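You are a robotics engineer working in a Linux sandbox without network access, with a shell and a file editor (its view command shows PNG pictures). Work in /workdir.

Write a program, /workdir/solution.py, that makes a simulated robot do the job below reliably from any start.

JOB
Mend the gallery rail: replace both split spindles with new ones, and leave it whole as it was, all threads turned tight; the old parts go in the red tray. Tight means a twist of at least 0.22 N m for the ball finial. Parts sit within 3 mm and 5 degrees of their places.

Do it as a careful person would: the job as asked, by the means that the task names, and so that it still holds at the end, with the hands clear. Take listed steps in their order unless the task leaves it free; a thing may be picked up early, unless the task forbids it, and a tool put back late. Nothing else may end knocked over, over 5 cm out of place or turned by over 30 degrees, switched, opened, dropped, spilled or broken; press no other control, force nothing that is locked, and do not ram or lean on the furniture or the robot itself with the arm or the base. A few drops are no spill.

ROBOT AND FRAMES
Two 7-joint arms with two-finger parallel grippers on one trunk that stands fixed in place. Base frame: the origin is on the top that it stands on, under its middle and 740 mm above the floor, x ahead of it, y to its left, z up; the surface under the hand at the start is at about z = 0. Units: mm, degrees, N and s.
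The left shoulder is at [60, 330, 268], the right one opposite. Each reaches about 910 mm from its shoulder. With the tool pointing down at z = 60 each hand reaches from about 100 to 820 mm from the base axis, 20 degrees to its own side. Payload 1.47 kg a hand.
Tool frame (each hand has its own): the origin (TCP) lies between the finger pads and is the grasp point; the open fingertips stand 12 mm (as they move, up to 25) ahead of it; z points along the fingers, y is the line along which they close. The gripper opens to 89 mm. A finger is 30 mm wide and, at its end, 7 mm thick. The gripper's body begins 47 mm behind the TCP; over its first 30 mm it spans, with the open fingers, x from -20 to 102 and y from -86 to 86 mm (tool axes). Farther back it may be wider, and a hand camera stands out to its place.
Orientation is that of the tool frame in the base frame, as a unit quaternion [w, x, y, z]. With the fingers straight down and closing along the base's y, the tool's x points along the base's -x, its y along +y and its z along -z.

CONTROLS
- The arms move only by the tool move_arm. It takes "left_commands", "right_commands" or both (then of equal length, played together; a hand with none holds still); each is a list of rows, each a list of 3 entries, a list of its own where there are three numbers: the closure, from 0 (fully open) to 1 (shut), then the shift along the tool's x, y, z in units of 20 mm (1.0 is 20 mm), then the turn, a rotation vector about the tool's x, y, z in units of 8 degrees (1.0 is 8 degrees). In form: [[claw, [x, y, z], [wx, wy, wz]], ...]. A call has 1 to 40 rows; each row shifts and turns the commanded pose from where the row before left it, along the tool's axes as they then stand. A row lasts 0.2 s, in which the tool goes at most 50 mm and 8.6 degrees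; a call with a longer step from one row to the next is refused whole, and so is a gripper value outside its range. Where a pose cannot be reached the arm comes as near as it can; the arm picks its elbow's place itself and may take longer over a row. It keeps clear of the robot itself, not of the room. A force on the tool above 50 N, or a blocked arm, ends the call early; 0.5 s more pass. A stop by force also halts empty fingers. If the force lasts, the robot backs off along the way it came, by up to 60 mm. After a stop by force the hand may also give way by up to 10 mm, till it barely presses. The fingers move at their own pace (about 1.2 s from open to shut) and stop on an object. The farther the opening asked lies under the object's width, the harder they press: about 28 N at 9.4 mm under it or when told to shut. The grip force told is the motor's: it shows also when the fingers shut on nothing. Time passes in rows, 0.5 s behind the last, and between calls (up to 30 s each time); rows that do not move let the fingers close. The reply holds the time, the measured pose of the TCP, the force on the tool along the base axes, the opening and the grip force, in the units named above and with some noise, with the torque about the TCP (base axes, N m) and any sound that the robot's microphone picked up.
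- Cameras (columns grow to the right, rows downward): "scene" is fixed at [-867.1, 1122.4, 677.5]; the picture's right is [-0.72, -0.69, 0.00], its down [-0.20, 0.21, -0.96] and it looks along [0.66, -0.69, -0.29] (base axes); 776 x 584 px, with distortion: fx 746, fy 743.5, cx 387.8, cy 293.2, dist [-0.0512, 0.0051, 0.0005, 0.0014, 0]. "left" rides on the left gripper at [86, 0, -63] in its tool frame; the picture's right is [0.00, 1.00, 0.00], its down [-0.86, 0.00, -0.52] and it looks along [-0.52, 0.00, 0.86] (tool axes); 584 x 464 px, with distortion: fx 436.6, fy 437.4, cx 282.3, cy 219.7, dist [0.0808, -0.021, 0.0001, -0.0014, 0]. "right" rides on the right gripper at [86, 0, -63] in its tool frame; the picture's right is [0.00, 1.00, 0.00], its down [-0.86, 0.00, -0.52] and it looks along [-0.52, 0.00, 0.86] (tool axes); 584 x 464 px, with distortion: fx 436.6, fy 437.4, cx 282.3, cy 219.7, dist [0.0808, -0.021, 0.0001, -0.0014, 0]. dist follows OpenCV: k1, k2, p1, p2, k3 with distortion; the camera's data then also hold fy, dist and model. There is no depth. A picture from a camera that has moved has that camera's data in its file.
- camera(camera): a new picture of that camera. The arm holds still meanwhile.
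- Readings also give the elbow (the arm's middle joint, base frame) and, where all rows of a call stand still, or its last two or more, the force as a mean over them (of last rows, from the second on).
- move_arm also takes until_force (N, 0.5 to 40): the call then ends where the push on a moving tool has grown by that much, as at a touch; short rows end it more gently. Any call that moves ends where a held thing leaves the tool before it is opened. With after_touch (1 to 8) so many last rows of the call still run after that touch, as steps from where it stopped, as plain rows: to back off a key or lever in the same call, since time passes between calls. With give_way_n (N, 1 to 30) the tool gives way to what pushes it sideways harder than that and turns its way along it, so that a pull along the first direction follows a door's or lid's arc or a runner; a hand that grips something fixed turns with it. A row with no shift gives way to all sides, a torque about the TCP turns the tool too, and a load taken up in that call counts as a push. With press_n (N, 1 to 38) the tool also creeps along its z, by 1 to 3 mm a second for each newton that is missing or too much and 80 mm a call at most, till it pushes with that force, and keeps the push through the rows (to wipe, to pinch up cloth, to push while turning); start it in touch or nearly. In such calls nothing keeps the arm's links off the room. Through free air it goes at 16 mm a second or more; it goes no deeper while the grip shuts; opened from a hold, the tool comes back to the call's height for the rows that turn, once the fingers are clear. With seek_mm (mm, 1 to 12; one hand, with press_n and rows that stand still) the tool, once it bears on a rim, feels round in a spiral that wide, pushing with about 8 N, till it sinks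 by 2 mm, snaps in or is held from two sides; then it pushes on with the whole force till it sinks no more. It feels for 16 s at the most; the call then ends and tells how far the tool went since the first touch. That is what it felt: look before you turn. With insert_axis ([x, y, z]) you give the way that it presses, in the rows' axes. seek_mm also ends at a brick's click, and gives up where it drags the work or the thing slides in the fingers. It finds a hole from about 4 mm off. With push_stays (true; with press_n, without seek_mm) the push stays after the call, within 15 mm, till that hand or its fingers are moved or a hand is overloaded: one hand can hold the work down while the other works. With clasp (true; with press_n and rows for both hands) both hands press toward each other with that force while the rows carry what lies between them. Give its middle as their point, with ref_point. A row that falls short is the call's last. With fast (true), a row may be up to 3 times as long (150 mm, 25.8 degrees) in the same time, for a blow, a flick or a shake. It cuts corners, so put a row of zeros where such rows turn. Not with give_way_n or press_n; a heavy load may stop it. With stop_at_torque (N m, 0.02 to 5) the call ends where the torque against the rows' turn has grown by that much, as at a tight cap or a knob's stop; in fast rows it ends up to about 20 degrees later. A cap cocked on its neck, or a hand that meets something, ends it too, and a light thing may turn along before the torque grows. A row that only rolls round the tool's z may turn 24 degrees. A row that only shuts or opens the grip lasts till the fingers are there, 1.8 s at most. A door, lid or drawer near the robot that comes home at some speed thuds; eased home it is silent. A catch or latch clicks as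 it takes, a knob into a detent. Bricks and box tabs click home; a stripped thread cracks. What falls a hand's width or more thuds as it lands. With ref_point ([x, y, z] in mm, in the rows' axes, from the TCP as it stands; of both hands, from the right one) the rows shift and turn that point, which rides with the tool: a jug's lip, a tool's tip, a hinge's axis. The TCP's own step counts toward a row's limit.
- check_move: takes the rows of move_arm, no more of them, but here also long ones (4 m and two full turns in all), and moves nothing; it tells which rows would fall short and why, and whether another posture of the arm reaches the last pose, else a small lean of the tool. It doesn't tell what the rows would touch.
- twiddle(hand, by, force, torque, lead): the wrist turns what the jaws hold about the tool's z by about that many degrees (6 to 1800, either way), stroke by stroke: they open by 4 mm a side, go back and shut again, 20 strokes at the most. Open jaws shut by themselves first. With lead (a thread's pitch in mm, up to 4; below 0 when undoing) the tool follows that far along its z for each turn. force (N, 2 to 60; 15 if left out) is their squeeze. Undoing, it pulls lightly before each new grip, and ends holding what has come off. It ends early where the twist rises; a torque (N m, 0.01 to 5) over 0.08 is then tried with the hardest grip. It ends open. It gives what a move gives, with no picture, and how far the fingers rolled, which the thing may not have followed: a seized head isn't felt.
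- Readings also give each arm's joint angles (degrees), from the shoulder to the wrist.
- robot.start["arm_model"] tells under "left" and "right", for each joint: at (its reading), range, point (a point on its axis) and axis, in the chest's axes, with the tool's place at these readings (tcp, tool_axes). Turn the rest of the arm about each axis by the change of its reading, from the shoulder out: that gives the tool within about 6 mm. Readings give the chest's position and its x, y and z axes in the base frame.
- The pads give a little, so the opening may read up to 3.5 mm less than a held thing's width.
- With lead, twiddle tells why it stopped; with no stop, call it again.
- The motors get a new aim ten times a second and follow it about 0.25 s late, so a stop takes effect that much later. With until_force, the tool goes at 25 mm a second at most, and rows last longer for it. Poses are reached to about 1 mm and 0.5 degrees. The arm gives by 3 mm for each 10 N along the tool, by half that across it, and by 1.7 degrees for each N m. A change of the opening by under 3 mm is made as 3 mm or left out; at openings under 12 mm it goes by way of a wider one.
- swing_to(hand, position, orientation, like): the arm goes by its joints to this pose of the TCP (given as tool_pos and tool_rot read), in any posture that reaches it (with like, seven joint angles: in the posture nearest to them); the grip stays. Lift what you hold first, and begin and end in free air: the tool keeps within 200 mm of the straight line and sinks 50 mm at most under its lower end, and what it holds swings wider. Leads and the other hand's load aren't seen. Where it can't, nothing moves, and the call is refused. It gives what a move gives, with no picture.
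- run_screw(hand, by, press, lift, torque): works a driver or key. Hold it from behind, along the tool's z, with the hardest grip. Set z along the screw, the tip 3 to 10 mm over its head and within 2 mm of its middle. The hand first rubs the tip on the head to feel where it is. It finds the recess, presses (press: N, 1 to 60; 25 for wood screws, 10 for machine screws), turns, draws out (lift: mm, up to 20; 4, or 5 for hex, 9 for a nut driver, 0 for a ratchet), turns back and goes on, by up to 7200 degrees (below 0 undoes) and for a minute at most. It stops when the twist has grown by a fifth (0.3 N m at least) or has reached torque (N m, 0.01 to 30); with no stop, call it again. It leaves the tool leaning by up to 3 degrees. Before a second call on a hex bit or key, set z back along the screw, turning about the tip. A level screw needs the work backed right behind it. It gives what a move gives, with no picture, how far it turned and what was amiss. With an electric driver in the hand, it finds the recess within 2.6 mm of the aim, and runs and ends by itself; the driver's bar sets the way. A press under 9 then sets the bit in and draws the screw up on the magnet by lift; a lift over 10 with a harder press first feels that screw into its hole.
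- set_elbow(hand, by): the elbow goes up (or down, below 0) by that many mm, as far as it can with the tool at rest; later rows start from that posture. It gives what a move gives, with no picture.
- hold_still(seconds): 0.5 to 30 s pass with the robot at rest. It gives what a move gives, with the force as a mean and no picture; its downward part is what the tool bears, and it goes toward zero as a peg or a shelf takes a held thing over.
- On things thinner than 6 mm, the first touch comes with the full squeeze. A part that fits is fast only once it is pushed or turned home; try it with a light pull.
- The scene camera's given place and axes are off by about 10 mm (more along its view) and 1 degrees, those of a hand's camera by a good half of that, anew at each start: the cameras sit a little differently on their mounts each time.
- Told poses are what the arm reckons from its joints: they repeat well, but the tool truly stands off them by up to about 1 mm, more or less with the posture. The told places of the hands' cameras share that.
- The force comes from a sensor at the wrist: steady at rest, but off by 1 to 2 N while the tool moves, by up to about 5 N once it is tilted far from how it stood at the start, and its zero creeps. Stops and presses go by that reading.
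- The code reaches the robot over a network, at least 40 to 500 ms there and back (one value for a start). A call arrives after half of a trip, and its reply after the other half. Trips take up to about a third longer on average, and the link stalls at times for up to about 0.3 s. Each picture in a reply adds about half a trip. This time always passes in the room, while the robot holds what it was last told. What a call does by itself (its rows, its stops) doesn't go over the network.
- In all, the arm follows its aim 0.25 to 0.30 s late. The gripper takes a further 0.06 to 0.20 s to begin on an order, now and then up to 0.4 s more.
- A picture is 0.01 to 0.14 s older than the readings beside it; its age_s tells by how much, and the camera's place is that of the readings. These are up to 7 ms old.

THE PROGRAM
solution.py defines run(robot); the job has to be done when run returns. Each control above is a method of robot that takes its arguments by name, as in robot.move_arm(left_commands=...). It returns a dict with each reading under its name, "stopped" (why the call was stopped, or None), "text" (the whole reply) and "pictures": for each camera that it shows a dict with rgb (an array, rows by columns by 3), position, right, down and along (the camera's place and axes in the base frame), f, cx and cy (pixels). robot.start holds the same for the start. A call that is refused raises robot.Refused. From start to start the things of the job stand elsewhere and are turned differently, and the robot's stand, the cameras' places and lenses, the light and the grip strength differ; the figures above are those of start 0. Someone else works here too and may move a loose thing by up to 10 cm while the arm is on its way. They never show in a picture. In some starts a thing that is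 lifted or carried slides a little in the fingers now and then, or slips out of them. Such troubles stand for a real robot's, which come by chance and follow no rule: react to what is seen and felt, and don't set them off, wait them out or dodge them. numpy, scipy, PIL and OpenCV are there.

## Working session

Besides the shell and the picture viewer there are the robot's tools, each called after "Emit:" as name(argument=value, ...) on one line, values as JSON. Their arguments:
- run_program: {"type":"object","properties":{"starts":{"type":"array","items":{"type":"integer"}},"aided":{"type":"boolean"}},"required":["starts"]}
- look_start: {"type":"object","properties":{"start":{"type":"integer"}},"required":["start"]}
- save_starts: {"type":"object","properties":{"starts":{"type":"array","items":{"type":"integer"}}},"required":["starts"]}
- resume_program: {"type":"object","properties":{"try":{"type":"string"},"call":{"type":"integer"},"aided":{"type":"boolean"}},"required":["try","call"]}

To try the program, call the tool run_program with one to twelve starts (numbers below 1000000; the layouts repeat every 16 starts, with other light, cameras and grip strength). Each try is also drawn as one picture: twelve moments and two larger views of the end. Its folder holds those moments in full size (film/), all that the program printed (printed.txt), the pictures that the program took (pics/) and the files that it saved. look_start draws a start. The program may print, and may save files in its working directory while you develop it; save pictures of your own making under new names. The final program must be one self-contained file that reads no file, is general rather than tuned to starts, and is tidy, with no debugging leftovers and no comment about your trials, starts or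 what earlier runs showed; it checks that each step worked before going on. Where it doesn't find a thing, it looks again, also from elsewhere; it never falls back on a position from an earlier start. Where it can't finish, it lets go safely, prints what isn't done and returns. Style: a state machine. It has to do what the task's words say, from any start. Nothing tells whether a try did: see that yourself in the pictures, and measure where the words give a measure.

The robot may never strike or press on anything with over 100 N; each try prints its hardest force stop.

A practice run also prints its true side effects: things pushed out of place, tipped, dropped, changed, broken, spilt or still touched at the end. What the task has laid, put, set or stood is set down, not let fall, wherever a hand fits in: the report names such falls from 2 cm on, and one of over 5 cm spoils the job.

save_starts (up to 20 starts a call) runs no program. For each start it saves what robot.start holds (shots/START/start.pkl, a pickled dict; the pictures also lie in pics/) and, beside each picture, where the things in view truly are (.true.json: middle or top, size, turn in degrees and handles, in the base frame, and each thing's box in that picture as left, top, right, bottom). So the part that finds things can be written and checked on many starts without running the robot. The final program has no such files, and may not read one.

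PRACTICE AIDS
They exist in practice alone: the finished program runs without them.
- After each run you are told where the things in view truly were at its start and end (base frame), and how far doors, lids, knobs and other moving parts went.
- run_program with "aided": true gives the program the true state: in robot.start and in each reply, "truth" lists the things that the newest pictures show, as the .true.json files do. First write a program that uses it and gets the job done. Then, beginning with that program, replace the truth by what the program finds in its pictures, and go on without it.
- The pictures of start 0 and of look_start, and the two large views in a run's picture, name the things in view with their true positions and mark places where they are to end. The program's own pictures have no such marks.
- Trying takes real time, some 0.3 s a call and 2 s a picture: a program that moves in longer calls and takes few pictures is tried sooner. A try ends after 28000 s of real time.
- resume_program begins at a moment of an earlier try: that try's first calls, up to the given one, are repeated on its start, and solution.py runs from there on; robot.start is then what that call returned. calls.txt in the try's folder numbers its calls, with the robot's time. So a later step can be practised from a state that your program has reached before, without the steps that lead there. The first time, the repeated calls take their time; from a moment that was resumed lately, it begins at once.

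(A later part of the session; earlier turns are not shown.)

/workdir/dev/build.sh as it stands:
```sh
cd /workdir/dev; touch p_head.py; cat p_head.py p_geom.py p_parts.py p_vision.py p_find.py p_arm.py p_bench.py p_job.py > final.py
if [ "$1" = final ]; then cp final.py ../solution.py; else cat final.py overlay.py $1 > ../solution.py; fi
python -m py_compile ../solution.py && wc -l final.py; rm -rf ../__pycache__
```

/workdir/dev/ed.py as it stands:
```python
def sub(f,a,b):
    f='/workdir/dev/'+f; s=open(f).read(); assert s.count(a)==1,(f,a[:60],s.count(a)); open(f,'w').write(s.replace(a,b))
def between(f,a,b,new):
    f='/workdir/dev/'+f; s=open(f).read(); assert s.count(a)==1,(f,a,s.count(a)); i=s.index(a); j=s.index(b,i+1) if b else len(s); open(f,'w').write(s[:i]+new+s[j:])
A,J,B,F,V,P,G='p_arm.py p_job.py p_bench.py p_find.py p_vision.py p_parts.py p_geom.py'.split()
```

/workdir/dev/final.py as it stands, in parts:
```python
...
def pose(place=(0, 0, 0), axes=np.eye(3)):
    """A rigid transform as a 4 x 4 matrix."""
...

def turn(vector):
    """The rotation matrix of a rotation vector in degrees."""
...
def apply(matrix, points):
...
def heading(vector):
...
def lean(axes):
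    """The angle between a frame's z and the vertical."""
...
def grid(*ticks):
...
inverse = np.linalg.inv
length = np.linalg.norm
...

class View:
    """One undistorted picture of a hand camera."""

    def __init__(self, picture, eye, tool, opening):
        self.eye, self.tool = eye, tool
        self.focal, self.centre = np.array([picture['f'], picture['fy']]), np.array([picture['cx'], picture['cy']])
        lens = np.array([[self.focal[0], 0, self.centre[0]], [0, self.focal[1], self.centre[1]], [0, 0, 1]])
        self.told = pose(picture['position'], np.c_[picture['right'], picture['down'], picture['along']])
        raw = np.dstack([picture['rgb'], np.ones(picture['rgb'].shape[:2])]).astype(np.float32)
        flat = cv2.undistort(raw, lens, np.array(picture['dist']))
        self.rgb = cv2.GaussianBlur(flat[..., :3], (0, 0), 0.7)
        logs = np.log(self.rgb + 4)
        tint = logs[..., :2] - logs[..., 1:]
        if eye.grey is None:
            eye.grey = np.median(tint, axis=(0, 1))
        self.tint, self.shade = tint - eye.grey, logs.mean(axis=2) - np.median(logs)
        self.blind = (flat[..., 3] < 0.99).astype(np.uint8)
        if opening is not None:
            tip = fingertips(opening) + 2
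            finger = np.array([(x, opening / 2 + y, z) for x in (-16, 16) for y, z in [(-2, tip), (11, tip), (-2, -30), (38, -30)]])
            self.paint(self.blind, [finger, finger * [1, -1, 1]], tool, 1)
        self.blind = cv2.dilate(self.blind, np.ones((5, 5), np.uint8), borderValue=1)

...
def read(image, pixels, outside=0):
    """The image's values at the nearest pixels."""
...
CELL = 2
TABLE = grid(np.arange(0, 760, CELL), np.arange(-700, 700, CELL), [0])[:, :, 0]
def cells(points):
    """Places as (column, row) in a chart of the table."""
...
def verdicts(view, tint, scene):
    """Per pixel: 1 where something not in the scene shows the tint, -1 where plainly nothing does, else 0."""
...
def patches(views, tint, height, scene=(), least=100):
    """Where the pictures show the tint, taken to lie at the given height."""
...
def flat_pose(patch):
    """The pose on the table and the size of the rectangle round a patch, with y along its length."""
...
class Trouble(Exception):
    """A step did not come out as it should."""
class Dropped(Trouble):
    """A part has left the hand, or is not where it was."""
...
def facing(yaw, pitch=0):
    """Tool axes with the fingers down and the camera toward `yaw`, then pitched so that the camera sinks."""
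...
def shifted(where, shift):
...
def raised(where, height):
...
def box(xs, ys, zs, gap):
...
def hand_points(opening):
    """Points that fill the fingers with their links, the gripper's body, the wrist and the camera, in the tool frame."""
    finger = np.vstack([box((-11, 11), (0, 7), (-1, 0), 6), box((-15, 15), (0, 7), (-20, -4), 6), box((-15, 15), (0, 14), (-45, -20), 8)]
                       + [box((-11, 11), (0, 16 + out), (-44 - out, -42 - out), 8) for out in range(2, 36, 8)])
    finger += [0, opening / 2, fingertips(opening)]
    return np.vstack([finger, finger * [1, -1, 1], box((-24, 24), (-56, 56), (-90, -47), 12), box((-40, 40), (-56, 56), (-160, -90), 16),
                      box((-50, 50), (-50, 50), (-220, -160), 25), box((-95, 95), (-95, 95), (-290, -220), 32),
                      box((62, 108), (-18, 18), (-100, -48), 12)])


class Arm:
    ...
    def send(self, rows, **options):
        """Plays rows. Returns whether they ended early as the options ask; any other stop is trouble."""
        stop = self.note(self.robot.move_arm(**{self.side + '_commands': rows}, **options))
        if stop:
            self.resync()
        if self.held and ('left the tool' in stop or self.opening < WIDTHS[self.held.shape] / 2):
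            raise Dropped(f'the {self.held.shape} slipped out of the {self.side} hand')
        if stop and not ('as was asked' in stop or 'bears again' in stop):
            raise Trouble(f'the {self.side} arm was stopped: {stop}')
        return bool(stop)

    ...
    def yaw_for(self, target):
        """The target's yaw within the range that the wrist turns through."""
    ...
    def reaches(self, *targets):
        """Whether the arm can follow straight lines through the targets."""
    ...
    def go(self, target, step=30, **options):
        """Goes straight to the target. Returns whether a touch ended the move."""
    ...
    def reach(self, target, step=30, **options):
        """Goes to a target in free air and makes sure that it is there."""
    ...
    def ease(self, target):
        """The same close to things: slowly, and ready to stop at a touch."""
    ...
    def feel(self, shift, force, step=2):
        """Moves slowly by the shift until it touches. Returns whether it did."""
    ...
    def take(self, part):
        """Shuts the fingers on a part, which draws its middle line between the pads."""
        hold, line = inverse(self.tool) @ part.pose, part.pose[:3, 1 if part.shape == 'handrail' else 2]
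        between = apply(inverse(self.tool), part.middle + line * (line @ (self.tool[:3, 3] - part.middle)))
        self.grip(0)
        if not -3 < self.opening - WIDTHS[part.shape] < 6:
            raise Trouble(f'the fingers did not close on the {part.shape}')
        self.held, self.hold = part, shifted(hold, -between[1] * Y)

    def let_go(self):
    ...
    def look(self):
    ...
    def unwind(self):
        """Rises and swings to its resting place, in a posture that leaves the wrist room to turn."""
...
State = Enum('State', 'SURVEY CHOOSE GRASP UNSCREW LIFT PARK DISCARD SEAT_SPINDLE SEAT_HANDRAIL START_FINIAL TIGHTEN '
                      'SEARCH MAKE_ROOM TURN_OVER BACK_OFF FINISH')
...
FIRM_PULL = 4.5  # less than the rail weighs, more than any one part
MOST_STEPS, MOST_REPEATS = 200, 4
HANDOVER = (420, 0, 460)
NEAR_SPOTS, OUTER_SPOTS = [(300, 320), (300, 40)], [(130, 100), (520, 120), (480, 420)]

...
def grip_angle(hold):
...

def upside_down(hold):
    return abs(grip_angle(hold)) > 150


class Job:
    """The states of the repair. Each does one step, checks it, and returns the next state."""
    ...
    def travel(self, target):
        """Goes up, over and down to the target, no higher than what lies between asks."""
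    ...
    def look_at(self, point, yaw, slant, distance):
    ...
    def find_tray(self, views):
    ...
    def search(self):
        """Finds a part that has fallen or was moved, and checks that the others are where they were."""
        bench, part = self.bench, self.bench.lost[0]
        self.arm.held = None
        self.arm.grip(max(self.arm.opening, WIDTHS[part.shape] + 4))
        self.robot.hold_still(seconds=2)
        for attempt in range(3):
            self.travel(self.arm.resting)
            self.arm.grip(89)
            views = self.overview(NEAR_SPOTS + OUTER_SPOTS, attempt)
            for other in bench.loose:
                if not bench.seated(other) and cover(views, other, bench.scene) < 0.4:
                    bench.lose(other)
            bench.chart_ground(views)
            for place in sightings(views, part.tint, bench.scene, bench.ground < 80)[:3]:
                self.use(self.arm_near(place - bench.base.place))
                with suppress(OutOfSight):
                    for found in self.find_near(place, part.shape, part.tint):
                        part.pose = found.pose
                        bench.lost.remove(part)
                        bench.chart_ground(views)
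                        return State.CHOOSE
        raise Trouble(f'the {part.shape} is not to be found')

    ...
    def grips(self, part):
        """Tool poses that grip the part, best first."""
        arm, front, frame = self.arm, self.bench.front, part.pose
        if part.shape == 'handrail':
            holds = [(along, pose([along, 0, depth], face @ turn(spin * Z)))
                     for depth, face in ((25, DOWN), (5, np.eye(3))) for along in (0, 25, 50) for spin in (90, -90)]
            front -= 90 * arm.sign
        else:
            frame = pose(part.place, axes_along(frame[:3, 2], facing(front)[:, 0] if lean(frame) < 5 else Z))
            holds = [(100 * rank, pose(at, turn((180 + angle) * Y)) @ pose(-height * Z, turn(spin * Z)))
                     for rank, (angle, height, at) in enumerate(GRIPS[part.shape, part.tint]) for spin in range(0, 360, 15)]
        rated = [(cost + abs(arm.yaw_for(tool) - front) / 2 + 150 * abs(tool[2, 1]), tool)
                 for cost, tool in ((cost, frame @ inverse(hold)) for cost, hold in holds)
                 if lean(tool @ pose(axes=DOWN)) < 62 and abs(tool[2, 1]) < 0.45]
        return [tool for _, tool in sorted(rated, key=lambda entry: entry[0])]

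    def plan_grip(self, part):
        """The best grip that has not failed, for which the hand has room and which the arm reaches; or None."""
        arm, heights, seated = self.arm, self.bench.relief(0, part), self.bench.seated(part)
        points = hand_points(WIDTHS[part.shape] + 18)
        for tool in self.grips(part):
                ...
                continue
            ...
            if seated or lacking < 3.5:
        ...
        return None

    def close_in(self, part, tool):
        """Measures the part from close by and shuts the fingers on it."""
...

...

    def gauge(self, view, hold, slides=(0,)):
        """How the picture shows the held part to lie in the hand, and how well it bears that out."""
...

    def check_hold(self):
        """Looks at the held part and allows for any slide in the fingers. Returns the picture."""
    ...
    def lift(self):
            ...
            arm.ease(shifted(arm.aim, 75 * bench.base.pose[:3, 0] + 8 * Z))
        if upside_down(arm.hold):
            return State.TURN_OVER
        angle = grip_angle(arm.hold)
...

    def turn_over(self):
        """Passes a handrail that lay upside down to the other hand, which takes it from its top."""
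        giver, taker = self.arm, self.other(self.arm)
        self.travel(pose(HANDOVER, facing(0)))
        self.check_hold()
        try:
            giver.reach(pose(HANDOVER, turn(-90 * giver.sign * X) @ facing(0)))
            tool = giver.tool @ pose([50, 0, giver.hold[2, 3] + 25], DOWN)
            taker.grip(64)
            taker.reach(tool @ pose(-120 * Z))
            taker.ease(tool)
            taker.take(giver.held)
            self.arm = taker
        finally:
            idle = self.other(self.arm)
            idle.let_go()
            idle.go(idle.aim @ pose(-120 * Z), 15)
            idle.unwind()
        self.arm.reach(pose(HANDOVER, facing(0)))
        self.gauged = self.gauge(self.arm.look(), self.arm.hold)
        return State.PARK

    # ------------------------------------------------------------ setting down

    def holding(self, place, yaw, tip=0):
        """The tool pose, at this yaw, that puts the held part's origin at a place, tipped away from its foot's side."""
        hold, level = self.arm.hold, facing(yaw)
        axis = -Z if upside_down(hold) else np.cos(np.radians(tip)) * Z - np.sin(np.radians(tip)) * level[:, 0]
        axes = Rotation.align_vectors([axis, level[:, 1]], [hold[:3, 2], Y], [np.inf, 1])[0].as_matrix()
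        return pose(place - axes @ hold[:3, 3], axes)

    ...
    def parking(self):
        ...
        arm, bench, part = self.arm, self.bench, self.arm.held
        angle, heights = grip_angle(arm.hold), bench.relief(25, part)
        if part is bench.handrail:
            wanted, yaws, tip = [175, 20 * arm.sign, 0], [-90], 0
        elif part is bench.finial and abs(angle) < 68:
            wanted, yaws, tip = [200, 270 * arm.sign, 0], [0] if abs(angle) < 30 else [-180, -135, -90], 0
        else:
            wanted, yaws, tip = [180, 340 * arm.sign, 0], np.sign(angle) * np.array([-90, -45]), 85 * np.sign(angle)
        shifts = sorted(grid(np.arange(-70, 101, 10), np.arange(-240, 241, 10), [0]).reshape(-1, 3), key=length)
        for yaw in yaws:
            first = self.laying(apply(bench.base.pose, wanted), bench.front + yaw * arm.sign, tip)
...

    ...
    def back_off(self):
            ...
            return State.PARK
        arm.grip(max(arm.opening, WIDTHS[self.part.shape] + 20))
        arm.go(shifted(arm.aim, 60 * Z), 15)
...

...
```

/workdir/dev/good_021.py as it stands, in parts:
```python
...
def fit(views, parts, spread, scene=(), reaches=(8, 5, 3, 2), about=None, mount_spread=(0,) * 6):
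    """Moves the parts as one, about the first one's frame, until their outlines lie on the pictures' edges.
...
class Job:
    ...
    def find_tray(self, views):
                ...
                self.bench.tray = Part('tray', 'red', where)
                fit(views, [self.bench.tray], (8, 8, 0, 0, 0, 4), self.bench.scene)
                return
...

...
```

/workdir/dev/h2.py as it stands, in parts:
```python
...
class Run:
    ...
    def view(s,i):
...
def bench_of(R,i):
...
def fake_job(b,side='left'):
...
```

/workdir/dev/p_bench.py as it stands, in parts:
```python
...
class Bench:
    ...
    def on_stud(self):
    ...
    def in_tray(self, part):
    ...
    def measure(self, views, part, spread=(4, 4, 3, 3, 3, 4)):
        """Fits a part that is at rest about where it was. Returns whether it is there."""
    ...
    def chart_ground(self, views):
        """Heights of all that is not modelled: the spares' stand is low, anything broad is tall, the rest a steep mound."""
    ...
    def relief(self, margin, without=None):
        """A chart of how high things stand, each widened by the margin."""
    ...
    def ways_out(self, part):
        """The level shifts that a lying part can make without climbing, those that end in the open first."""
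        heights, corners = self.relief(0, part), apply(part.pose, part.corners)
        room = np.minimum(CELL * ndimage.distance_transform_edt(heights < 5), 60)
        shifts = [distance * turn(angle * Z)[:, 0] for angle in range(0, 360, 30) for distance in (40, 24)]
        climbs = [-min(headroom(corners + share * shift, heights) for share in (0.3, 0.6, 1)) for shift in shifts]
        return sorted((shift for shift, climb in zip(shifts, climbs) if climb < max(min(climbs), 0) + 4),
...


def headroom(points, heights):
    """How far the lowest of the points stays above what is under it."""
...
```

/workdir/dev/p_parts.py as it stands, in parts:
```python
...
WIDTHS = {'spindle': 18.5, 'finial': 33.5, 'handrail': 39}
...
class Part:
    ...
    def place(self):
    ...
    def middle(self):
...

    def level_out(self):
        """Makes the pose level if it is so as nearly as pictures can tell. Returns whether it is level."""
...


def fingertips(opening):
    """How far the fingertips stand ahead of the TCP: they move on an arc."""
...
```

```bash
cd /workdir && cat > /tmp/e.py <<'EOF'
exec(open('/workdir/dev/ed.py').read())
between(A,"    finger = np.vstack([box((-11, 11), (0, 7), (-1, 0), 6)","    finger += [0","""    finger = np.vstack([box((-11, 11), (0, 7), (-1, 0), 6), box((-15, 15), (0, 7), (-20, -4), 6),
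                        box((-13, 13), (0, 14), (-45, -5), 8)]
                       + [box((-11, 11), (0, 16 + out), (-44 - out, -42 - out), 8) for out in range(2, 36, 8)])
""")
sub(A,"self.opening < WIDTHS[self.held.shape] / 2","self.opening < self.held.width(self.tool) / 2")
sub(A,"self.opening - WIDTHS[part.shape] < 6","self.opening - part.width(self.tool) < 6")
sub(P,"    def level_out(self):",'''    def width(self, tool):
        """How wide it is between the fingers of a tool that grips it."""
        edgewise = self.shape == 'handrail' and abs(tool[:3, 1] @ self.pose[:3, 2]) > 0.7
        return 20 if edgewise else WIDTHS[self.shape]

    def level_out(self):''')
sub(J,"""

def upside_down(hold):
    return abs(grip_angle(hold)) > 150
""","")
sub(J,"MOST_STEPS, MOST_REPEATS = 200, 4","MOST_STEPS, MOST_REPEATS = 250, 7")
between(J,"            holds = [(along, pose([along, 0, depth]","            front -= 90","""            holds = [(along, pose([along, 0, 15], turn(roll * X) @ turn(spin * Z)) @ pose(-10 * Z))
                     for roll, along, spin in product((180, 0, 90, -90), (0, 25, 50), (90, -90))]
""")
between(J,"    def plan_grip(self, part):","    def gauge(self",'''    def has_failed(self, tool, turned=0.2):
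        """Whether a pose like this one has been tried in vain since a part was last taken."""
        return any(length(tool[:3, 3] - other[:3, 3]) < 8 and length(tool[:3, :3] - other[:3, :3]) < turned
                   for other in self.failed)

    def gets_to(self, *tools):
        """Whether the arm reaches the poses, coming from above."""
        return self.arm.reaches(raised(self.arm.aim, 300), raised(tools[0], 300), *tools)

    def plan_grip(self, part):
        """The best pose and opening for which the hand has room and which the arm reaches; or None."""
        heights, seated = self.bench.relief(0, part), self.bench.seated(part)
        for grip in self.grips(part):
            for slack, aside in ((20, 0), (10, 0), (10, 2.5), (10, -2.5)):
                tool, opening = grip @ pose(aside * Y), part.width(grip) + slack
                points = hand_points(opening + 2)
                room = min(headroom(apply(tool @ pose(-back * Z), points), heights) for back in (0, 25, 60))
                rise = 0 if seated else max(1 - room, 0)
                tool = shifted(tool, rise * Z)
                if rise < 0.2 * part.width(grip) and not self.has_failed(tool):
                    if self.gets_to(tool @ pose(-60 * Z), tool):
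                        return tool, opening
                    break
        return None

    def close_in(self, part, tool, opening):
        """Measures the part from close by and shuts the fingers on it."""
        arm = self.arm
        arm.grip(part.width(tool) + 20)
        views = [self.look_at(tool[:3, 3], arm.yaw_for(tool), 15, 220)]
        self.travel(tool @ pose(-60 * Z))
        if not self.bench.measure(views + [arm.look()], part):
            raise Dropped(f'the {part.shape} is not where it was')
        plan = self.plan_grip(part)
        if plan is None:
            raise Trouble(f'there is no room for the fingers at the {part.shape}')
        tool, opening = plan
        if length(tool[:3, :3] - arm.aim[:3, :3]) > 0.2 or length(apply(tool, -60 * Z) - arm.aim[:3, 3]) > 20:
            self.travel(tool @ pose(-60 * Z))
        arm.grip(opening)
        arm.ease(tool @ pose(-45 * Z))
        if arm.go(tool, 4, until_force=8) and length(arm.tool[:3, 3] - tool[:3, 3]) > 4:
            raise Trouble(f'something is in the way of the {part.shape}')
        arm.take(part)

    def grasp(self):
        arm, bench, part = self.arm, self.bench, self.part
        plan = self.plan_grip(part)
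        if plan is None:
            return State.MAKE_ROOM
        try:
            self.close_in(part, plan[0])
        except Trouble:
            self.failed.append(plan[0])
            raise
        self.failed.clear()
        self.gauged = self.gauge(arm.look(), arm.hold)
        if part is bench.finial and bench.on_stud():
            return State.TIGHTEN if self.errand is State.START_FINIAL else State.UNSCREW
        return State.LIFT

    def rakes(self, part):
        """Tool poses with the shut fingertips low behind the part, each with the stroke that pushes it into the open."""
        heights, corners, rated = self.bench.relief(2, part), apply(part.pose, part.corners) - part.middle, []
        hand = hand_points(0)
        for rank, shift in enumerate(self.bench.ways_out(part)[:12]):
            way, across = np.array([shift, np.cross(Z, shift)]) / length(shift)
            met = corners[np.abs(corners @ across) < 17]
            for gap, slant, tilt, yaw in product((17, 12, 7), (0, 15, 30), (0, 20, -20), (90, -90, 0, 180)):
                axes = turn(slant * across + tilt * way) @ facing(heading(way) + yaw)
                tool = pose(part.middle + (np.min(met @ way) - gap) * way, axes) @ pose(-fingertips(0) * Z)
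                stroke = shift + (gap - 7) * way
                swept = apply(tool, hand) + np.linspace(0, 1, 7)[:, None, None] * stroke
                rise = 1 - headroom(swept.reshape(-1, 3), heights)
                if apply(tool, hand)[:, 2].min() + rise < part.middle[2] + met[:, 2].max() - 1.5:
                    rated.append((rank + max(rise, 3) + abs(tilt) / 10 - gap / 10, shifted(tool, rise * Z), stroke))
        return [entry[1:] for entry in sorted(rated, key=lambda entry: entry[0]) if not self.has_failed(entry[1], np.inf)]

    def make_room(self):
        """Frees a fallen part that the fingers cannot get round: moves a neighbour away, or rakes the part into the open."""
        arm, bench, part = self.arm, self.bench, self.part
        for other in {bench.finial, bench.handrail} - {part}:
            gap = cdist(apply(part.pose, part.corners), apply(other.pose, other.corners)).min()
            if gap < 24 and not bench.seated(other) and self.plan_grip(other):
                self.part, self.errand = other, State.PARK
                return State.GRASP
        for tool, stroke in self.rakes(part)[:150] if part.middle[2] < 45 else ():
            if self.gets_to(tool):
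                self.failed.append(tool)
                arm.grip(0)
                self.travel(shifted(tool, 40 * Z))
                arm.feel(-40 * Z, 3)
                arm.feel(stroke, 12)
                arm.go(shifted(arm.aim, 50 * Z), 15)
                raise Dropped(f'the {part.shape} had to be raked into the open')
        self.failed.clear()
        raise Trouble(f'the {arm.side} hand cannot get at the {part.shape}')

''')
sub(J,"def close_in(self, part, tool, opening):","def close_in(self, part, tool):")
sub(J,"        if upside_down(arm.hold):\n","        if part is bench.handrail and arm.hold[2, 2] > -0.5:\n")
between(J,"    def turn_over(self):","    # ------------------------------------------------------------ setting down",'''    def turn_over(self):
        """Passes a handrail that lay on its side or back to the other hand, which takes it from its top."""
        giver, taker = self.arm, self.other(self.arm)
        self.travel(pose(HANDOVER, facing(0)))
        self.check_hold()
        offers = [pose(HANDOVER, turn(90 * giver.sign * X) @ turn(spin * Z)) @ inverse(giver.hold) for spin in (90, -90)]
        offer = max(offers, key=lambda tool: tool[0, 0] - 3 * tool[2, 2])
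        along = offer[0, 3] - HANDOVER[0]
        tool = pose(HANDOVER + [along + (65 if along < 10 else -65), 25 * taker.sign, 0], turn(90 * giver.sign * X) @ facing(0))
        try:
            giver.reach(offer)
            taker.grip(59)
            taker.reach(tool @ pose(-120 * Z))
            taker.ease(tool)
            taker.take(giver.held)
            self.arm = taker
        finally:
            idle = self.other(self.arm)
            idle.let_go()
            idle.go(idle.aim @ pose(-120 * Z), 15)
            idle.go(idle.resting)
            idle.unwind()
        taker.reach(pose(HANDOVER, facing(0)))
        self.gauged = self.gauge(taker.look(), taker.hold)
        return State.PARK

''')
sub(J,"HANDOVER = (420, 0, 460)","HANDOVER = np.array([420, 0, 460])")
sub(J,"""        axis = -Z if upside_down(hold) else np.cos(np.radians(tip)) * Z - np.sin(np.radians(tip)) * level[:, 0]
        axes = Rotation.align_vectors([axis, level[:, 1]], [hold[:3, 2], Y], [np.inf, 1])[0].as_matrix()
""","""        own = hold[:3, :3] @ (np.round(-hold[2, :3]) if self.arm.held is self.bench.handrail else Z)
        axis = np.cos(np.radians(tip)) * Z - np.sin(np.radians(tip)) * level[:, 0]
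        axes = Rotation.align_vectors([axis, level[:, 1]], [own, Y], [np.inf, 1])[0].as_matrix()
""")
sub(J,"wanted, yaws, tip = [175, 20 * arm.sign, 0], [-90], 0","wanted, yaws, tip = [190, 40 * side, 0], [-90], 0")
sub(J,"wanted, yaws, tip = [200, 270 * arm.sign, 0]","wanted, yaws, tip = [320, 260 * side, 0]")
sub(J,"wanted, yaws, tip = [180, 340 * arm.sign, 0]","wanted, yaws, tip = [200, 380 * side, 0]")
sub(J,"angle, heights = grip_angle(arm.hold), bench.relief(25, part)","angle, heights, side = grip_angle(arm.hold), bench.relief(25, part), self.fitter.sign")
sub(J,"""        shifts = sorted(grid(np.arange(-70, 101, 10), np.arange(-240, 241, 10), [0]).reshape(-1, 3), key=length)
""","""        shifts = grid(np.arange(-80, 101, 10), np.arange(-240, 241, 10), [0]).reshape(-1, 3)
        shifts = sorted(shifts, key=lambda shift: length(shift) + 3 * max(-shift[0], 0))
""")
sub(J,"arm.grip(max(arm.opening, WIDTHS[self.part.shape] + 20))","arm.grip(max(arm.opening, self.part.width(arm.tool) + 10))")
sub(J,"self.arm.grip(max(self.arm.opening, WIDTHS[part.shape] + 4))","self.arm.grip(max(self.arm.opening, WIDTHS[part.shape] + 4))")
sub(B,"""        room = np.minimum(CELL * ndimage.distance_transform_edt(heights < 5), 60)
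""","""        room = np.minimum(CELL * ndimage.distance_transform_edt(heights < 5), 60)
        room[TABLE[..., 0] < self.base.place[0] + 30] *= 0.3
""")
EOF
python /tmp/e.py && cat > dev/g9.py <<'EOF'
exec(open('/workdir/dev/h2.py').read())
# replay grips and rakes on the states at which a lying part was found
def state(R,i):
    b=bench_of(R,i); b.lost=[]
    js=[k for k in range(i) if R.D[k]['tag']=='SEARCH']
    # last block of ten overview pictures
    js=[k for k in js if R.D[k]['p'][2]>380][-10:]
    b.chart_ground([R.view(k) for k in js])
    return b
for name in sys.argv[1:]:
    R=Run(name); D=R.D; seen=[]
    for i in range(1,len(D)):
        if D[i]['tag']=='CHOOSE' and D[i-1]['tag']=='SEARCH':
            b=state(R,i)
            for p in b.loose:
                if (lean(p.pose)>30 and not (p.tint=='split' and b.in_tray(p))) and not any(length(p.middle-q)<5 for q in seen):
                    seen.append(p.middle)
                    j=fake_job(b,'right' if p.tint=='split' else 'left'); j.failed=[]
                    t0=time.time(); g=j.plan_grip(p); s=f"{name[4:]} {p.shape[:4]} {p.middle.round()} h{heading(p.pose[:,2]):.0f} l{lean(p.pose):.0f}: "
                    if g: s+=f"grip {g[0][:3,3].round()} ang {grip_angle(inverse(g[0])@p.pose):.0f} o{g[1]:.0f}"
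                    else:
                        r=j.rakes(p); s+=f"rakes {len(r)} "+(f"tip {apply(r[0][0],25*Z).round()} stroke {r[0][1][:2].round()}" if r else '')
                    print(s,f'{time.time()-t0:.1f}s',flush=True)
EOF
python dev/g9.py 024_start{0,1,2,3,6,7,8,9,10}
```

```text
start0 spin [259. 208.  12.] h-10 l92: grip [296. 201.  25.] ang 90 o38 0.1s
start1 spin [267.  55.  11.] h-77 l92: rakes 111 tip [267. 128.   1.] stroke [ -0. -34.] 0.7s
start1 spin [303.  59.  11.] h-92 l92: grip [301.  17.  28.] ang 60 o38 0.1s
start2 spin [ 387. -127.   11.] h-17 l92: grip [ 373. -118.   33.] ang 120 o28 0.2s
start2 spin [276. 134.  11.] h-87 l92: rakes 166 tip [276.  61.   1.] stroke [ 0. 50.] 1.4s
start2 spin [282. 141.  11.] h-87 l92: grip [283. 155.  26.] ang 90 o28 0.1s
start2 spin [477. 414.  12.] h90 l92: rakes 0  0.4s
start2 spin [294. 158.  11.] h-99 l92: rakes 308 tip [294.  84.   1.] stroke [ 0. 50.] 1.3s
start3 spin [273. 246.  12.] h-70 l93: rakes 57 tip [273. 175.   1.] stroke [ 0. 50.] 0.4s
start3 spin [384. 448.  12.] h90 l93: grip [377. 432.  33.] ang 120 o28 0.2s
start3 spin [447. 224.  11.] h-90 l93: rakes 188 tip [476. 224.  23.] stroke [-50.   0.] 1.0s
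start3 fini [408. 324.  16.] h-95 l88: rakes 1 tip [423. 299.   8.] stroke [-12.  21.] 1.0s
start6 spin [268. 116.  11.] h-76 l92: grip [281.  76.  30.] ang 60 o28 0.0s
start6 spin [286. 129.  10.] h-77 l92: grip [296.  89.  28.] ang 60 o28 0.0s
start7 spin [268.  97.  10.] h78 l93: rakes 0  1.0s
start7 spin [286.  85.  11.] h67 l92: rakes 39 tip [286. 142.  14.] stroke [ -0. -29.] 0.6s
start7 spin [348. -72.   9.] h84 l92: rakes 76 tip [348.   2.  19.] stroke [ -0. -50.] 0.8s
start7 hand [345. 129.  20.] h-169 l90: rakes 201 tip [345.  -5.  19.] stroke [ 0. 40.] 1.0s
start7 hand [380. 135.  19.] h-168 l90: grip [390.  86.  34.] ang -177 o30 0.0s
start7 hand [415. 142.  19.] h-168 l90: rakes 5 tip [456.  73.  36.] stroke [-17.  29.] 0.8s
start7 hand [451. 150.  20.] h-169 l90: rakes 27 tip [491.  80.  36.] stroke [-17.  29.] 0.7s
start7 hand [486. 157.  20.] h-169 l90: rakes 0  0.7s
start8 spin [270. 168.  12.] h-76 l93: rakes 13 tip [255. 160.  16.] stroke [21. 12.] 1.2s
start8 hand [361.   8.  19.] h179 l90: rakes 146 tip [388.   8.   4.] stroke [-34.   0.] 1.1s
start8 hand [399.  17.  17.] h-173 l90: rakes 41 tip [416.  17.   4.] stroke [-40.   0.] 1.0s
start8 hand [438.  12.  18.] h-178 l90: rakes 26 tip [455.  12.   6.] stroke [-40.   0.] 0.7s
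start8 hand [457.  49.  21.] h-1 l90: rakes 0  0.3s
start8 hand [430.  18.  17.] h-180 l90: rakes 32 tip [447.  18.   6.] stroke [-40.   0.] 1.0s
start9 spin [ 229. -157.   11.] h-170 l92: grip [ 272. -149.   26.] ang 90 o28 0.2s
start9 spin [ 267. -149.   10.] h-155 l93: grip [ 279. -143.   26.] ang 90 o28 0.1s
start9 spin [243. 280.  11.] h-55 l92: grip [221. 320.  33.] ang 120 o38 0.2s
start9 spin [256. 264.  12.] h-66 l92: grip [242. 307.  33.] ang 120 o38 0.2s
start10 fini [252. 308.  19.] h1 l118: rakes 6 tip [293. 308.   7.] stroke [-34.   0.] 1.0s
start10 spin [280.  98.  11.] h-80 l93: rakes 90 tip [280.  25.   1.] stroke [ 0. 50.] 0.9s
start10 fini [237. 300.  17.] h-2 l86: rakes 24 tip [255. 268.  18.] stroke [-25.  43.] 0.9s
start10 fini [216. 301.  16.] h-0 l87: rakes 0  1.0s
```

```bash
cd /workdir && python - <<'EOF'
s=open('dev/g9.py').read()
a=s.index("    js=[k for k in range(i)"); b=s.index("    b.chart_ground")
s=s[:a]+"""    k=i-1
    while R.D[k-1]['tag']=='SEARCH': k-=1
    js=list(range(k,k+10))
"""+s[b:]
s=s.replace("                    print(s,","                    if not g and len(IM)<12:\n                        H=b.relief(0); c=np.rint(cells(p.middle)).astype(int); im=cv2.applyColorMap(np.clip(np.sqrt(H)*15,0,255).astype(np.uint8),cv2.COLORMAP_JET)[::-1,::-1][20:330,100:560].copy(); cv2.circle(im,(699-c[0]-100,379-c[1]-20),4,(255,255,255),1); cv2.putText(im,s[:30],(2,12),0,0.45,(255,255,255)); IM.append(im)\n                    print(s,")
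s=s.replace("for name in sys.argv","IM=[]\nfor name in sys.argv")+"""
while len(IM)%3: IM.append(IM[0]*0)
cv2.imwrite('/workdir/view/m.png',np.vstack([np.hstack(IM[i:i+3]) for i in range(0,len(IM),3)]))
"""
open('dev/g9.py','w').write(s)
EOF
python dev/g9.py 024_start{2,3,7}
```

```text
start2 spin [ 387. -127.   11.] h-17 l92: grip [ 375. -123.   26.] ang 90 o38 0.1s
start2 spin [276. 134.  11.] h-87 l92: grip [278. 180.  33.] ang 120 o38 0.2s
start2 spin [282. 141.  11.] h-87 l92: grip [283. 155.  26.] ang 90 o28 0.1s
start2 spin [477. 414.  12.] h90 l92: grip [477. 455.  28.] ang 60 o38 0.0s
start2 spin [294. 158.  11.] h-99 l92: rakes 619 tip [294.  84.   1.] stroke [ 0. 50.] 1.4s
start3 spin [273. 246.  12.] h-70 l93: rakes 78 tip [273. 312.  12.] stroke [ -0. -45.] 0.5s
start3 spin [384. 448.  12.] h90 l93: grip [384. 490.  28.] ang 60 o38 0.0s
start3 spin [447. 224.  11.] h-90 l93: rakes 812 tip [476. 224.  21.] stroke [-50.   0.] 1.3s
start3 fini [408. 324.  16.] h-95 l88: grip [408. 318.  28.] ang -62 o54 0.0s
start7 spin [268.  97.  10.] h78 l93: rakes 147 tip [253. 106.  14.] stroke [ 21. -12.] 1.1s
start7 spin [286.  85.  11.] h67 l92: grip [282.  76.  29.] ang 60 o28 0.2s
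start7 spin [348. -72.   9.] h84 l92: rakes 173 tip [366. -72.  20.] stroke [-40.   0.] 1.4s
start7 hand [345. 129.  20.] h-169 l90: grip [345. 129.  35.] ang 175 o40 0.0s
start7 hand [380. 135.  19.] h-168 l90: grip [380. 135.  34.] ang 177 o40 0.0s
start7 hand [415. 142.  19.] h-168 l90: grip [415. 142.  34.] ang -175 o40 0.0s
start7 hand [451. 150.  20.] h-169 l90: grip [451. 150.  35.] ang -177 o40 0.0s
start7 hand [486. 157.  20.] h-169 l90: grip [486. 157.  35.] ang -172 o40 0.0s
```

View /workdir/view/m.png

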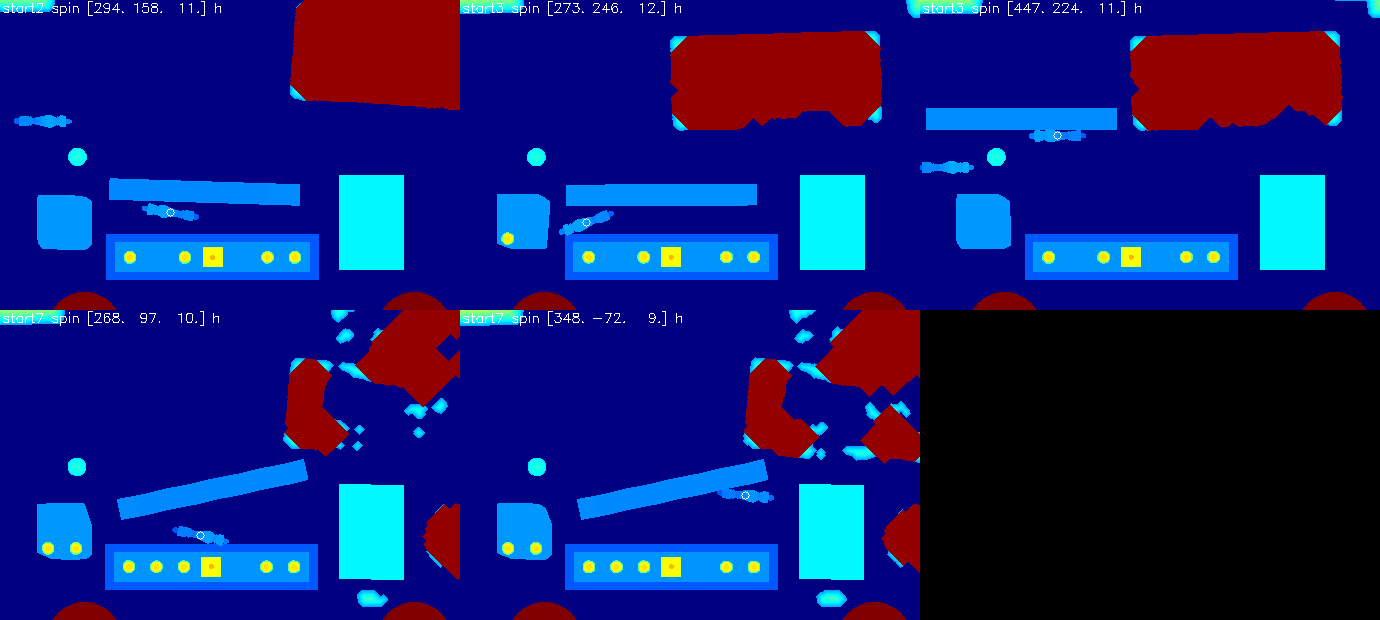

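```bash
cd /workdir && cat > dev/g10.py <<'EOF'
exec(open('/workdir/dev/h2.py').read())
R=Run(sys.argv[1]); ims=[]
ks=[k for k,d in enumerate(R.D) if d['tag']=='SEARCH'][:10]
for k in ks:
    v=R.view(k); m=verdicts(v,'grey',[]); logs=np.log(v.rgb+4).mean(axis=2)
    print(k,'median %.2f'%np.median(logs),'grey px: shade %.2f'%np.median(logs[m>0]),'share %.2f'%np.mean(m>0), 'bright tint',np.median(v.tint[logs>np.percentile(logs,90)],axis=0), '%.2f'%np.percentile(logs,95))
    im=v.rgb[...,::-1].astype(np.uint8).copy(); im[(m>0)&(np.indices(m.shape).sum(0)%4<1)]=(0,255,0); ims.append(cv2.resize(im,None,fx=.5,fy=.5,interpolation=cv2.INTER_AREA))
cv2.imwrite('/workdir/view/m.png',np.vstack([np.hstack(ims[:5]),np.hstack(ims[5:])]))
EOF
python dev/g10.py 024_start7
```

```text
33 median 4.94 grey px: shade 4.96 share 0.61 bright tint [0. 0.] 5.04
34 median 4.73 grey px: shade 4.81 share 0.50 bright tint [0.03 0.04] 4.97
35 median 4.83 grey px: shade 4.87 share 0.53 bright tint [0.02 0.01] 5.03
36 median 5.01 grey px: shade 5.02 share 0.65 bright tint [0.02 0.04] 5.21
37 median 5.01 grey px: shade 5.02 share 0.71 bright tint [-0.  0.] 5.08
38 median 4.82 grey px: shade 4.87 share 0.24 bright tint [0.01 0.01] 5.27
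39 median 4.82 grey px: shade 4.95 share 0.28 bright tint [0.01 0.01] 5.12
40 median 4.78 grey px: shade 4.85 share 0.27 bright tint [-0.   -0.02] 5.12
41 median 4.82 grey px: shade 4.91 share 0.29 bright tint [0.   0.02] 5.21
42 median 4.88 grey px: shade 4.95 share 0.23 bright tint [0.   0.01] 5.30
```

View /workdir/view/m.png

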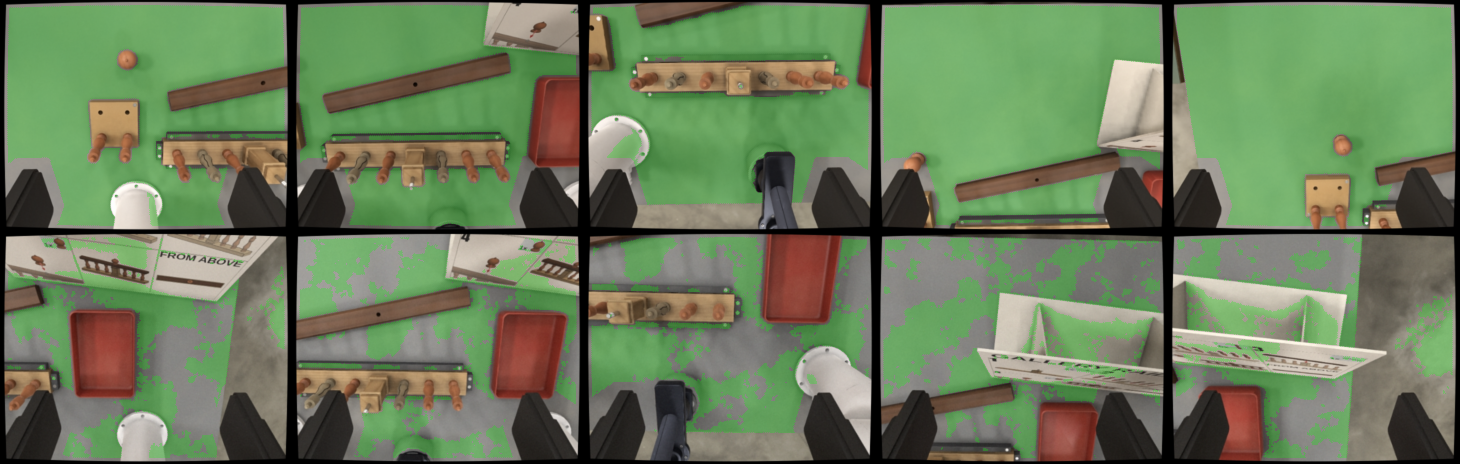

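```bash
cd /workdir && cat > /tmp/e.py <<'EOF'
exec(open('/workdir/dev/ed.py').read())
sub(V,"            eye.grey = np.median(tint, axis=(0, 1))\n","            eye.grey = commonest(cv2.blur(tint, (5, 5))[logs.mean(axis=2) > np.median(logs) - 0.5])\n")
sub(V,"class View:",'''def commonest(tints):
    """The middle of the densest cluster of tints."""
    middle = np.median(tints, axis=0)
    for width in np.geomspace(0.04, 0.01, 12):
        middle = np.average(tints, axis=0, weights=np.exp(-0.5 * (length(tints - middle, axis=1) / width) ** 2))
    return middle


class View:''')
sub(J,"[(300, 320), (300, 40)], [(130, 100), (520, 120), (480, 420)]","[(130, 100), (300, 320), (300, 40)], [(520, 120), (480, 420)]")
EOF
python /tmp/e.py; cat > dev/g11.py <<'EOF'
exec(open('/workdir/dev/h2.py').read())
IM=[]
for name in sys.argv[1:]:
    R=Run(name); D=R.D; old={s:[d['grey'] for d in D if d['side']==s][0] for s in R.eyes}
    vs={}
    for k in (4,0,1,7,2,3,5,6,8,9):
        d=D[k]; vs[k]=View(d['pic'],R.eyes[d['side']],pose(d['p'],d['R']),d['open'])
    allv=list(vs.values()); near=allv[:6]
    i=[k for k,d in enumerate(D) if d['tag']=='CHOOSE'][0]; b=bench_of(R,i)
    s=f"{name[4:]} d {R.eyes['left'].grey-old['left']} {R.eyes['right'].grey-old['right']}"
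    w,sz=flat_pose(patches(allv,'dark',125)[0]); s+=f" rail {(w[:2,3]-b.base.place[:2]).round()} {sz[1]:.0f}"
    true=b.tray.place; j=fake_job(b); j.find_tray(near); s+=f" tray {(b.tray.place-true)[:2].round()}"
    for side in R.eyes: R.eyes[side].mount=[d['mount'] for d in D if d['side']==side][-1]
    j.find_tray(near); s+=f" {(b.tray.place-true)[:2].round()}"
    sp=b.spindles; b.spindles=sp[:6]; s+=f" spares {[tuple((p.mean(axis=0)-b.base.place)[:2].astype(int).tolist()) for p in patches(near,'new',50,b.scene,least=150)]}"; b.spindles=sp
    b.chart_ground(allv); print(s)
    im=cv2.applyColorMap(np.clip(np.sqrt(b.relief(0))*15,0,255).astype(np.uint8),cv2.COLORMAP_JET)[::-1,::-1]; IM.append(cv2.resize(im,None,fx=.5,fy=.5))
while len(IM)%4: IM.append(IM[0]*0)
cv2.imwrite('/workdir/view/m.png',np.vstack([np.hstack(IM[i:i+4]) for i in range(0,len(IM),4)]))
EOF
python dev/g11.py 024_start{0,1,2,3,4,6,7,8,9,10} 023_start5
```

```text
start0 d [-0.   -0.01] [-0.02 -0.01] rail [-0. -0.] 391 tray [ -6. -11.] [  1. -13.] spares [(28, 267), (38, 337)]
start1 d [-0.   -0.01] [-0.01 -0.01] rail [ 1. -4.] 382 tray [ -5. -11.] [  0. -12.] spares [(29, 333), (27, 267)]
start2 d [-0. -0.] [-0.01 -0.01] rail [ 1. -6.] 383 tray [-6. -7.] [-0. -0.] spares [(28, 269), (27, 331)]
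start3 d [-0. -0.] [-0.01 -0.01] rail [-2.  4.] 397 tray [ 7. -3.] [-0.  0.] spares [(28, 269), (25, 332)]
start4 d [-0. -0.] [-0.02 -0.01] rail [-2.  6.] 392 tray [-4. -2.] [0. 0.] spares [(29, 270), (26, 333)]
start6 d [-0. -0.] [-0.01 -0.01] rail [-1.  3.] 384 tray [-6. -1.] [ 0. -0.] spares [(29, 269), (27, 332)]
start7 d [-0. -0.] [-0.02 -0.03] rail [2. 6.] 386 tray [2. 6.] [ 0. -0.] spares [(28, 270), (26, 333)]
start8 d [ 0. -0.] [-0.02 -0.02] rail [2. 2.] 386 tray [-0.  4.] [0. 0.] spares [(28, 300)]
start9 d [-0.01 -0.01] [-0.02 -0.02] rail [2. 1.] 386 tray [-0. -0.] [0. 0.] spares [(28, 270), (26, 333)]
start10 d [-0.   -0.01] [-0.01 -0.01] rail [2. 2.] 396 tray [-0. -6.] [ 0. -0.] spares [(29, 269), (27, 332)]
start5 d [-0. -0.] [-0.01 -0.01] rail [3. 3.] 377 tray [-1.  6.] [-0.  0.] spares [(29, 270), (27, 332)]
```

View /workdir/view/m.png

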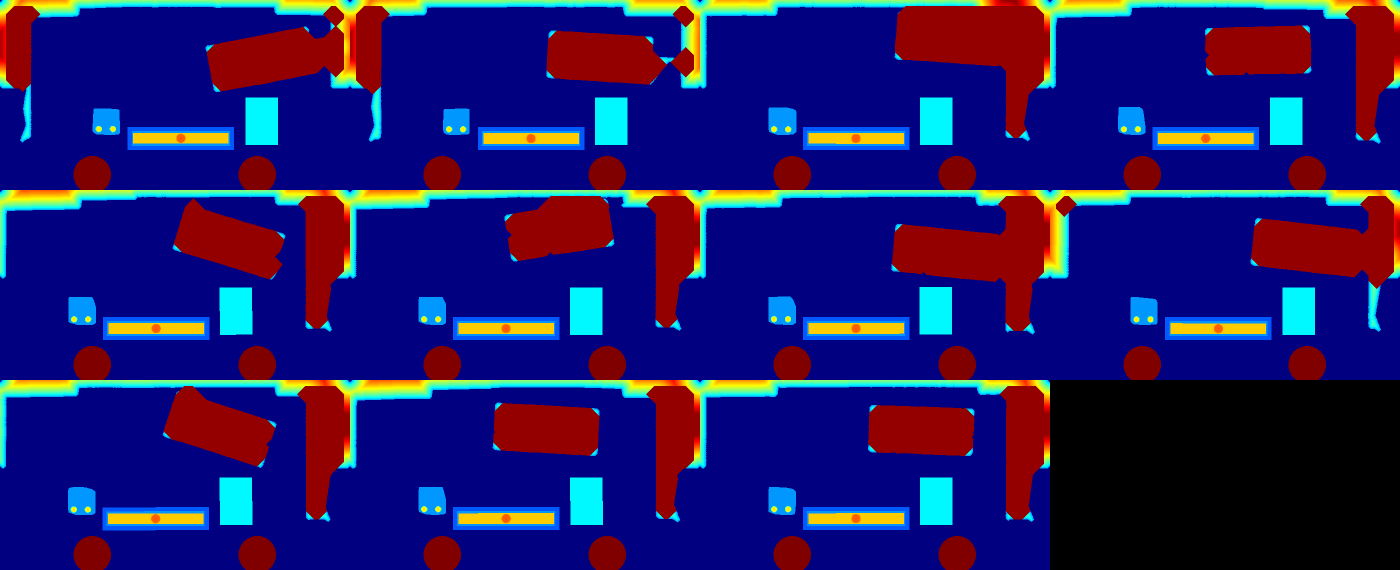

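```bash
cd /workdir && cat > /tmp/e.py <<'EOF'
exec(open('/workdir/dev/ed.py').read())
sub(J,"fit(views, [self.bench.tray], (8, 8, 0, 0, 0, 4), self.bench.scene)","fit(views, [self.bench.tray], (12, 12, 0, 0, 0, 4), self.bench.scene, (32, 24, 16, 10, 6, 3))")
EOF
python /tmp/e.py; python dev/g11.py 024_start{0,1,2,3,7,8} | cut -d']' -f4-5; sh dev/build.sh inj.py
```

```text
 391 tray [ -6. -12.] [  1. -12.
 382 tray [ -5. -12.] [  0. -12.
 383 tray [-6. -7.] [-0. -0.
 397 tray [ 7. -3.] [-0.  0.
 386 tray [1. 3.] [ 0. -0.
 386 tray [-1.  4.] [0. 0.
1436 final.py
```

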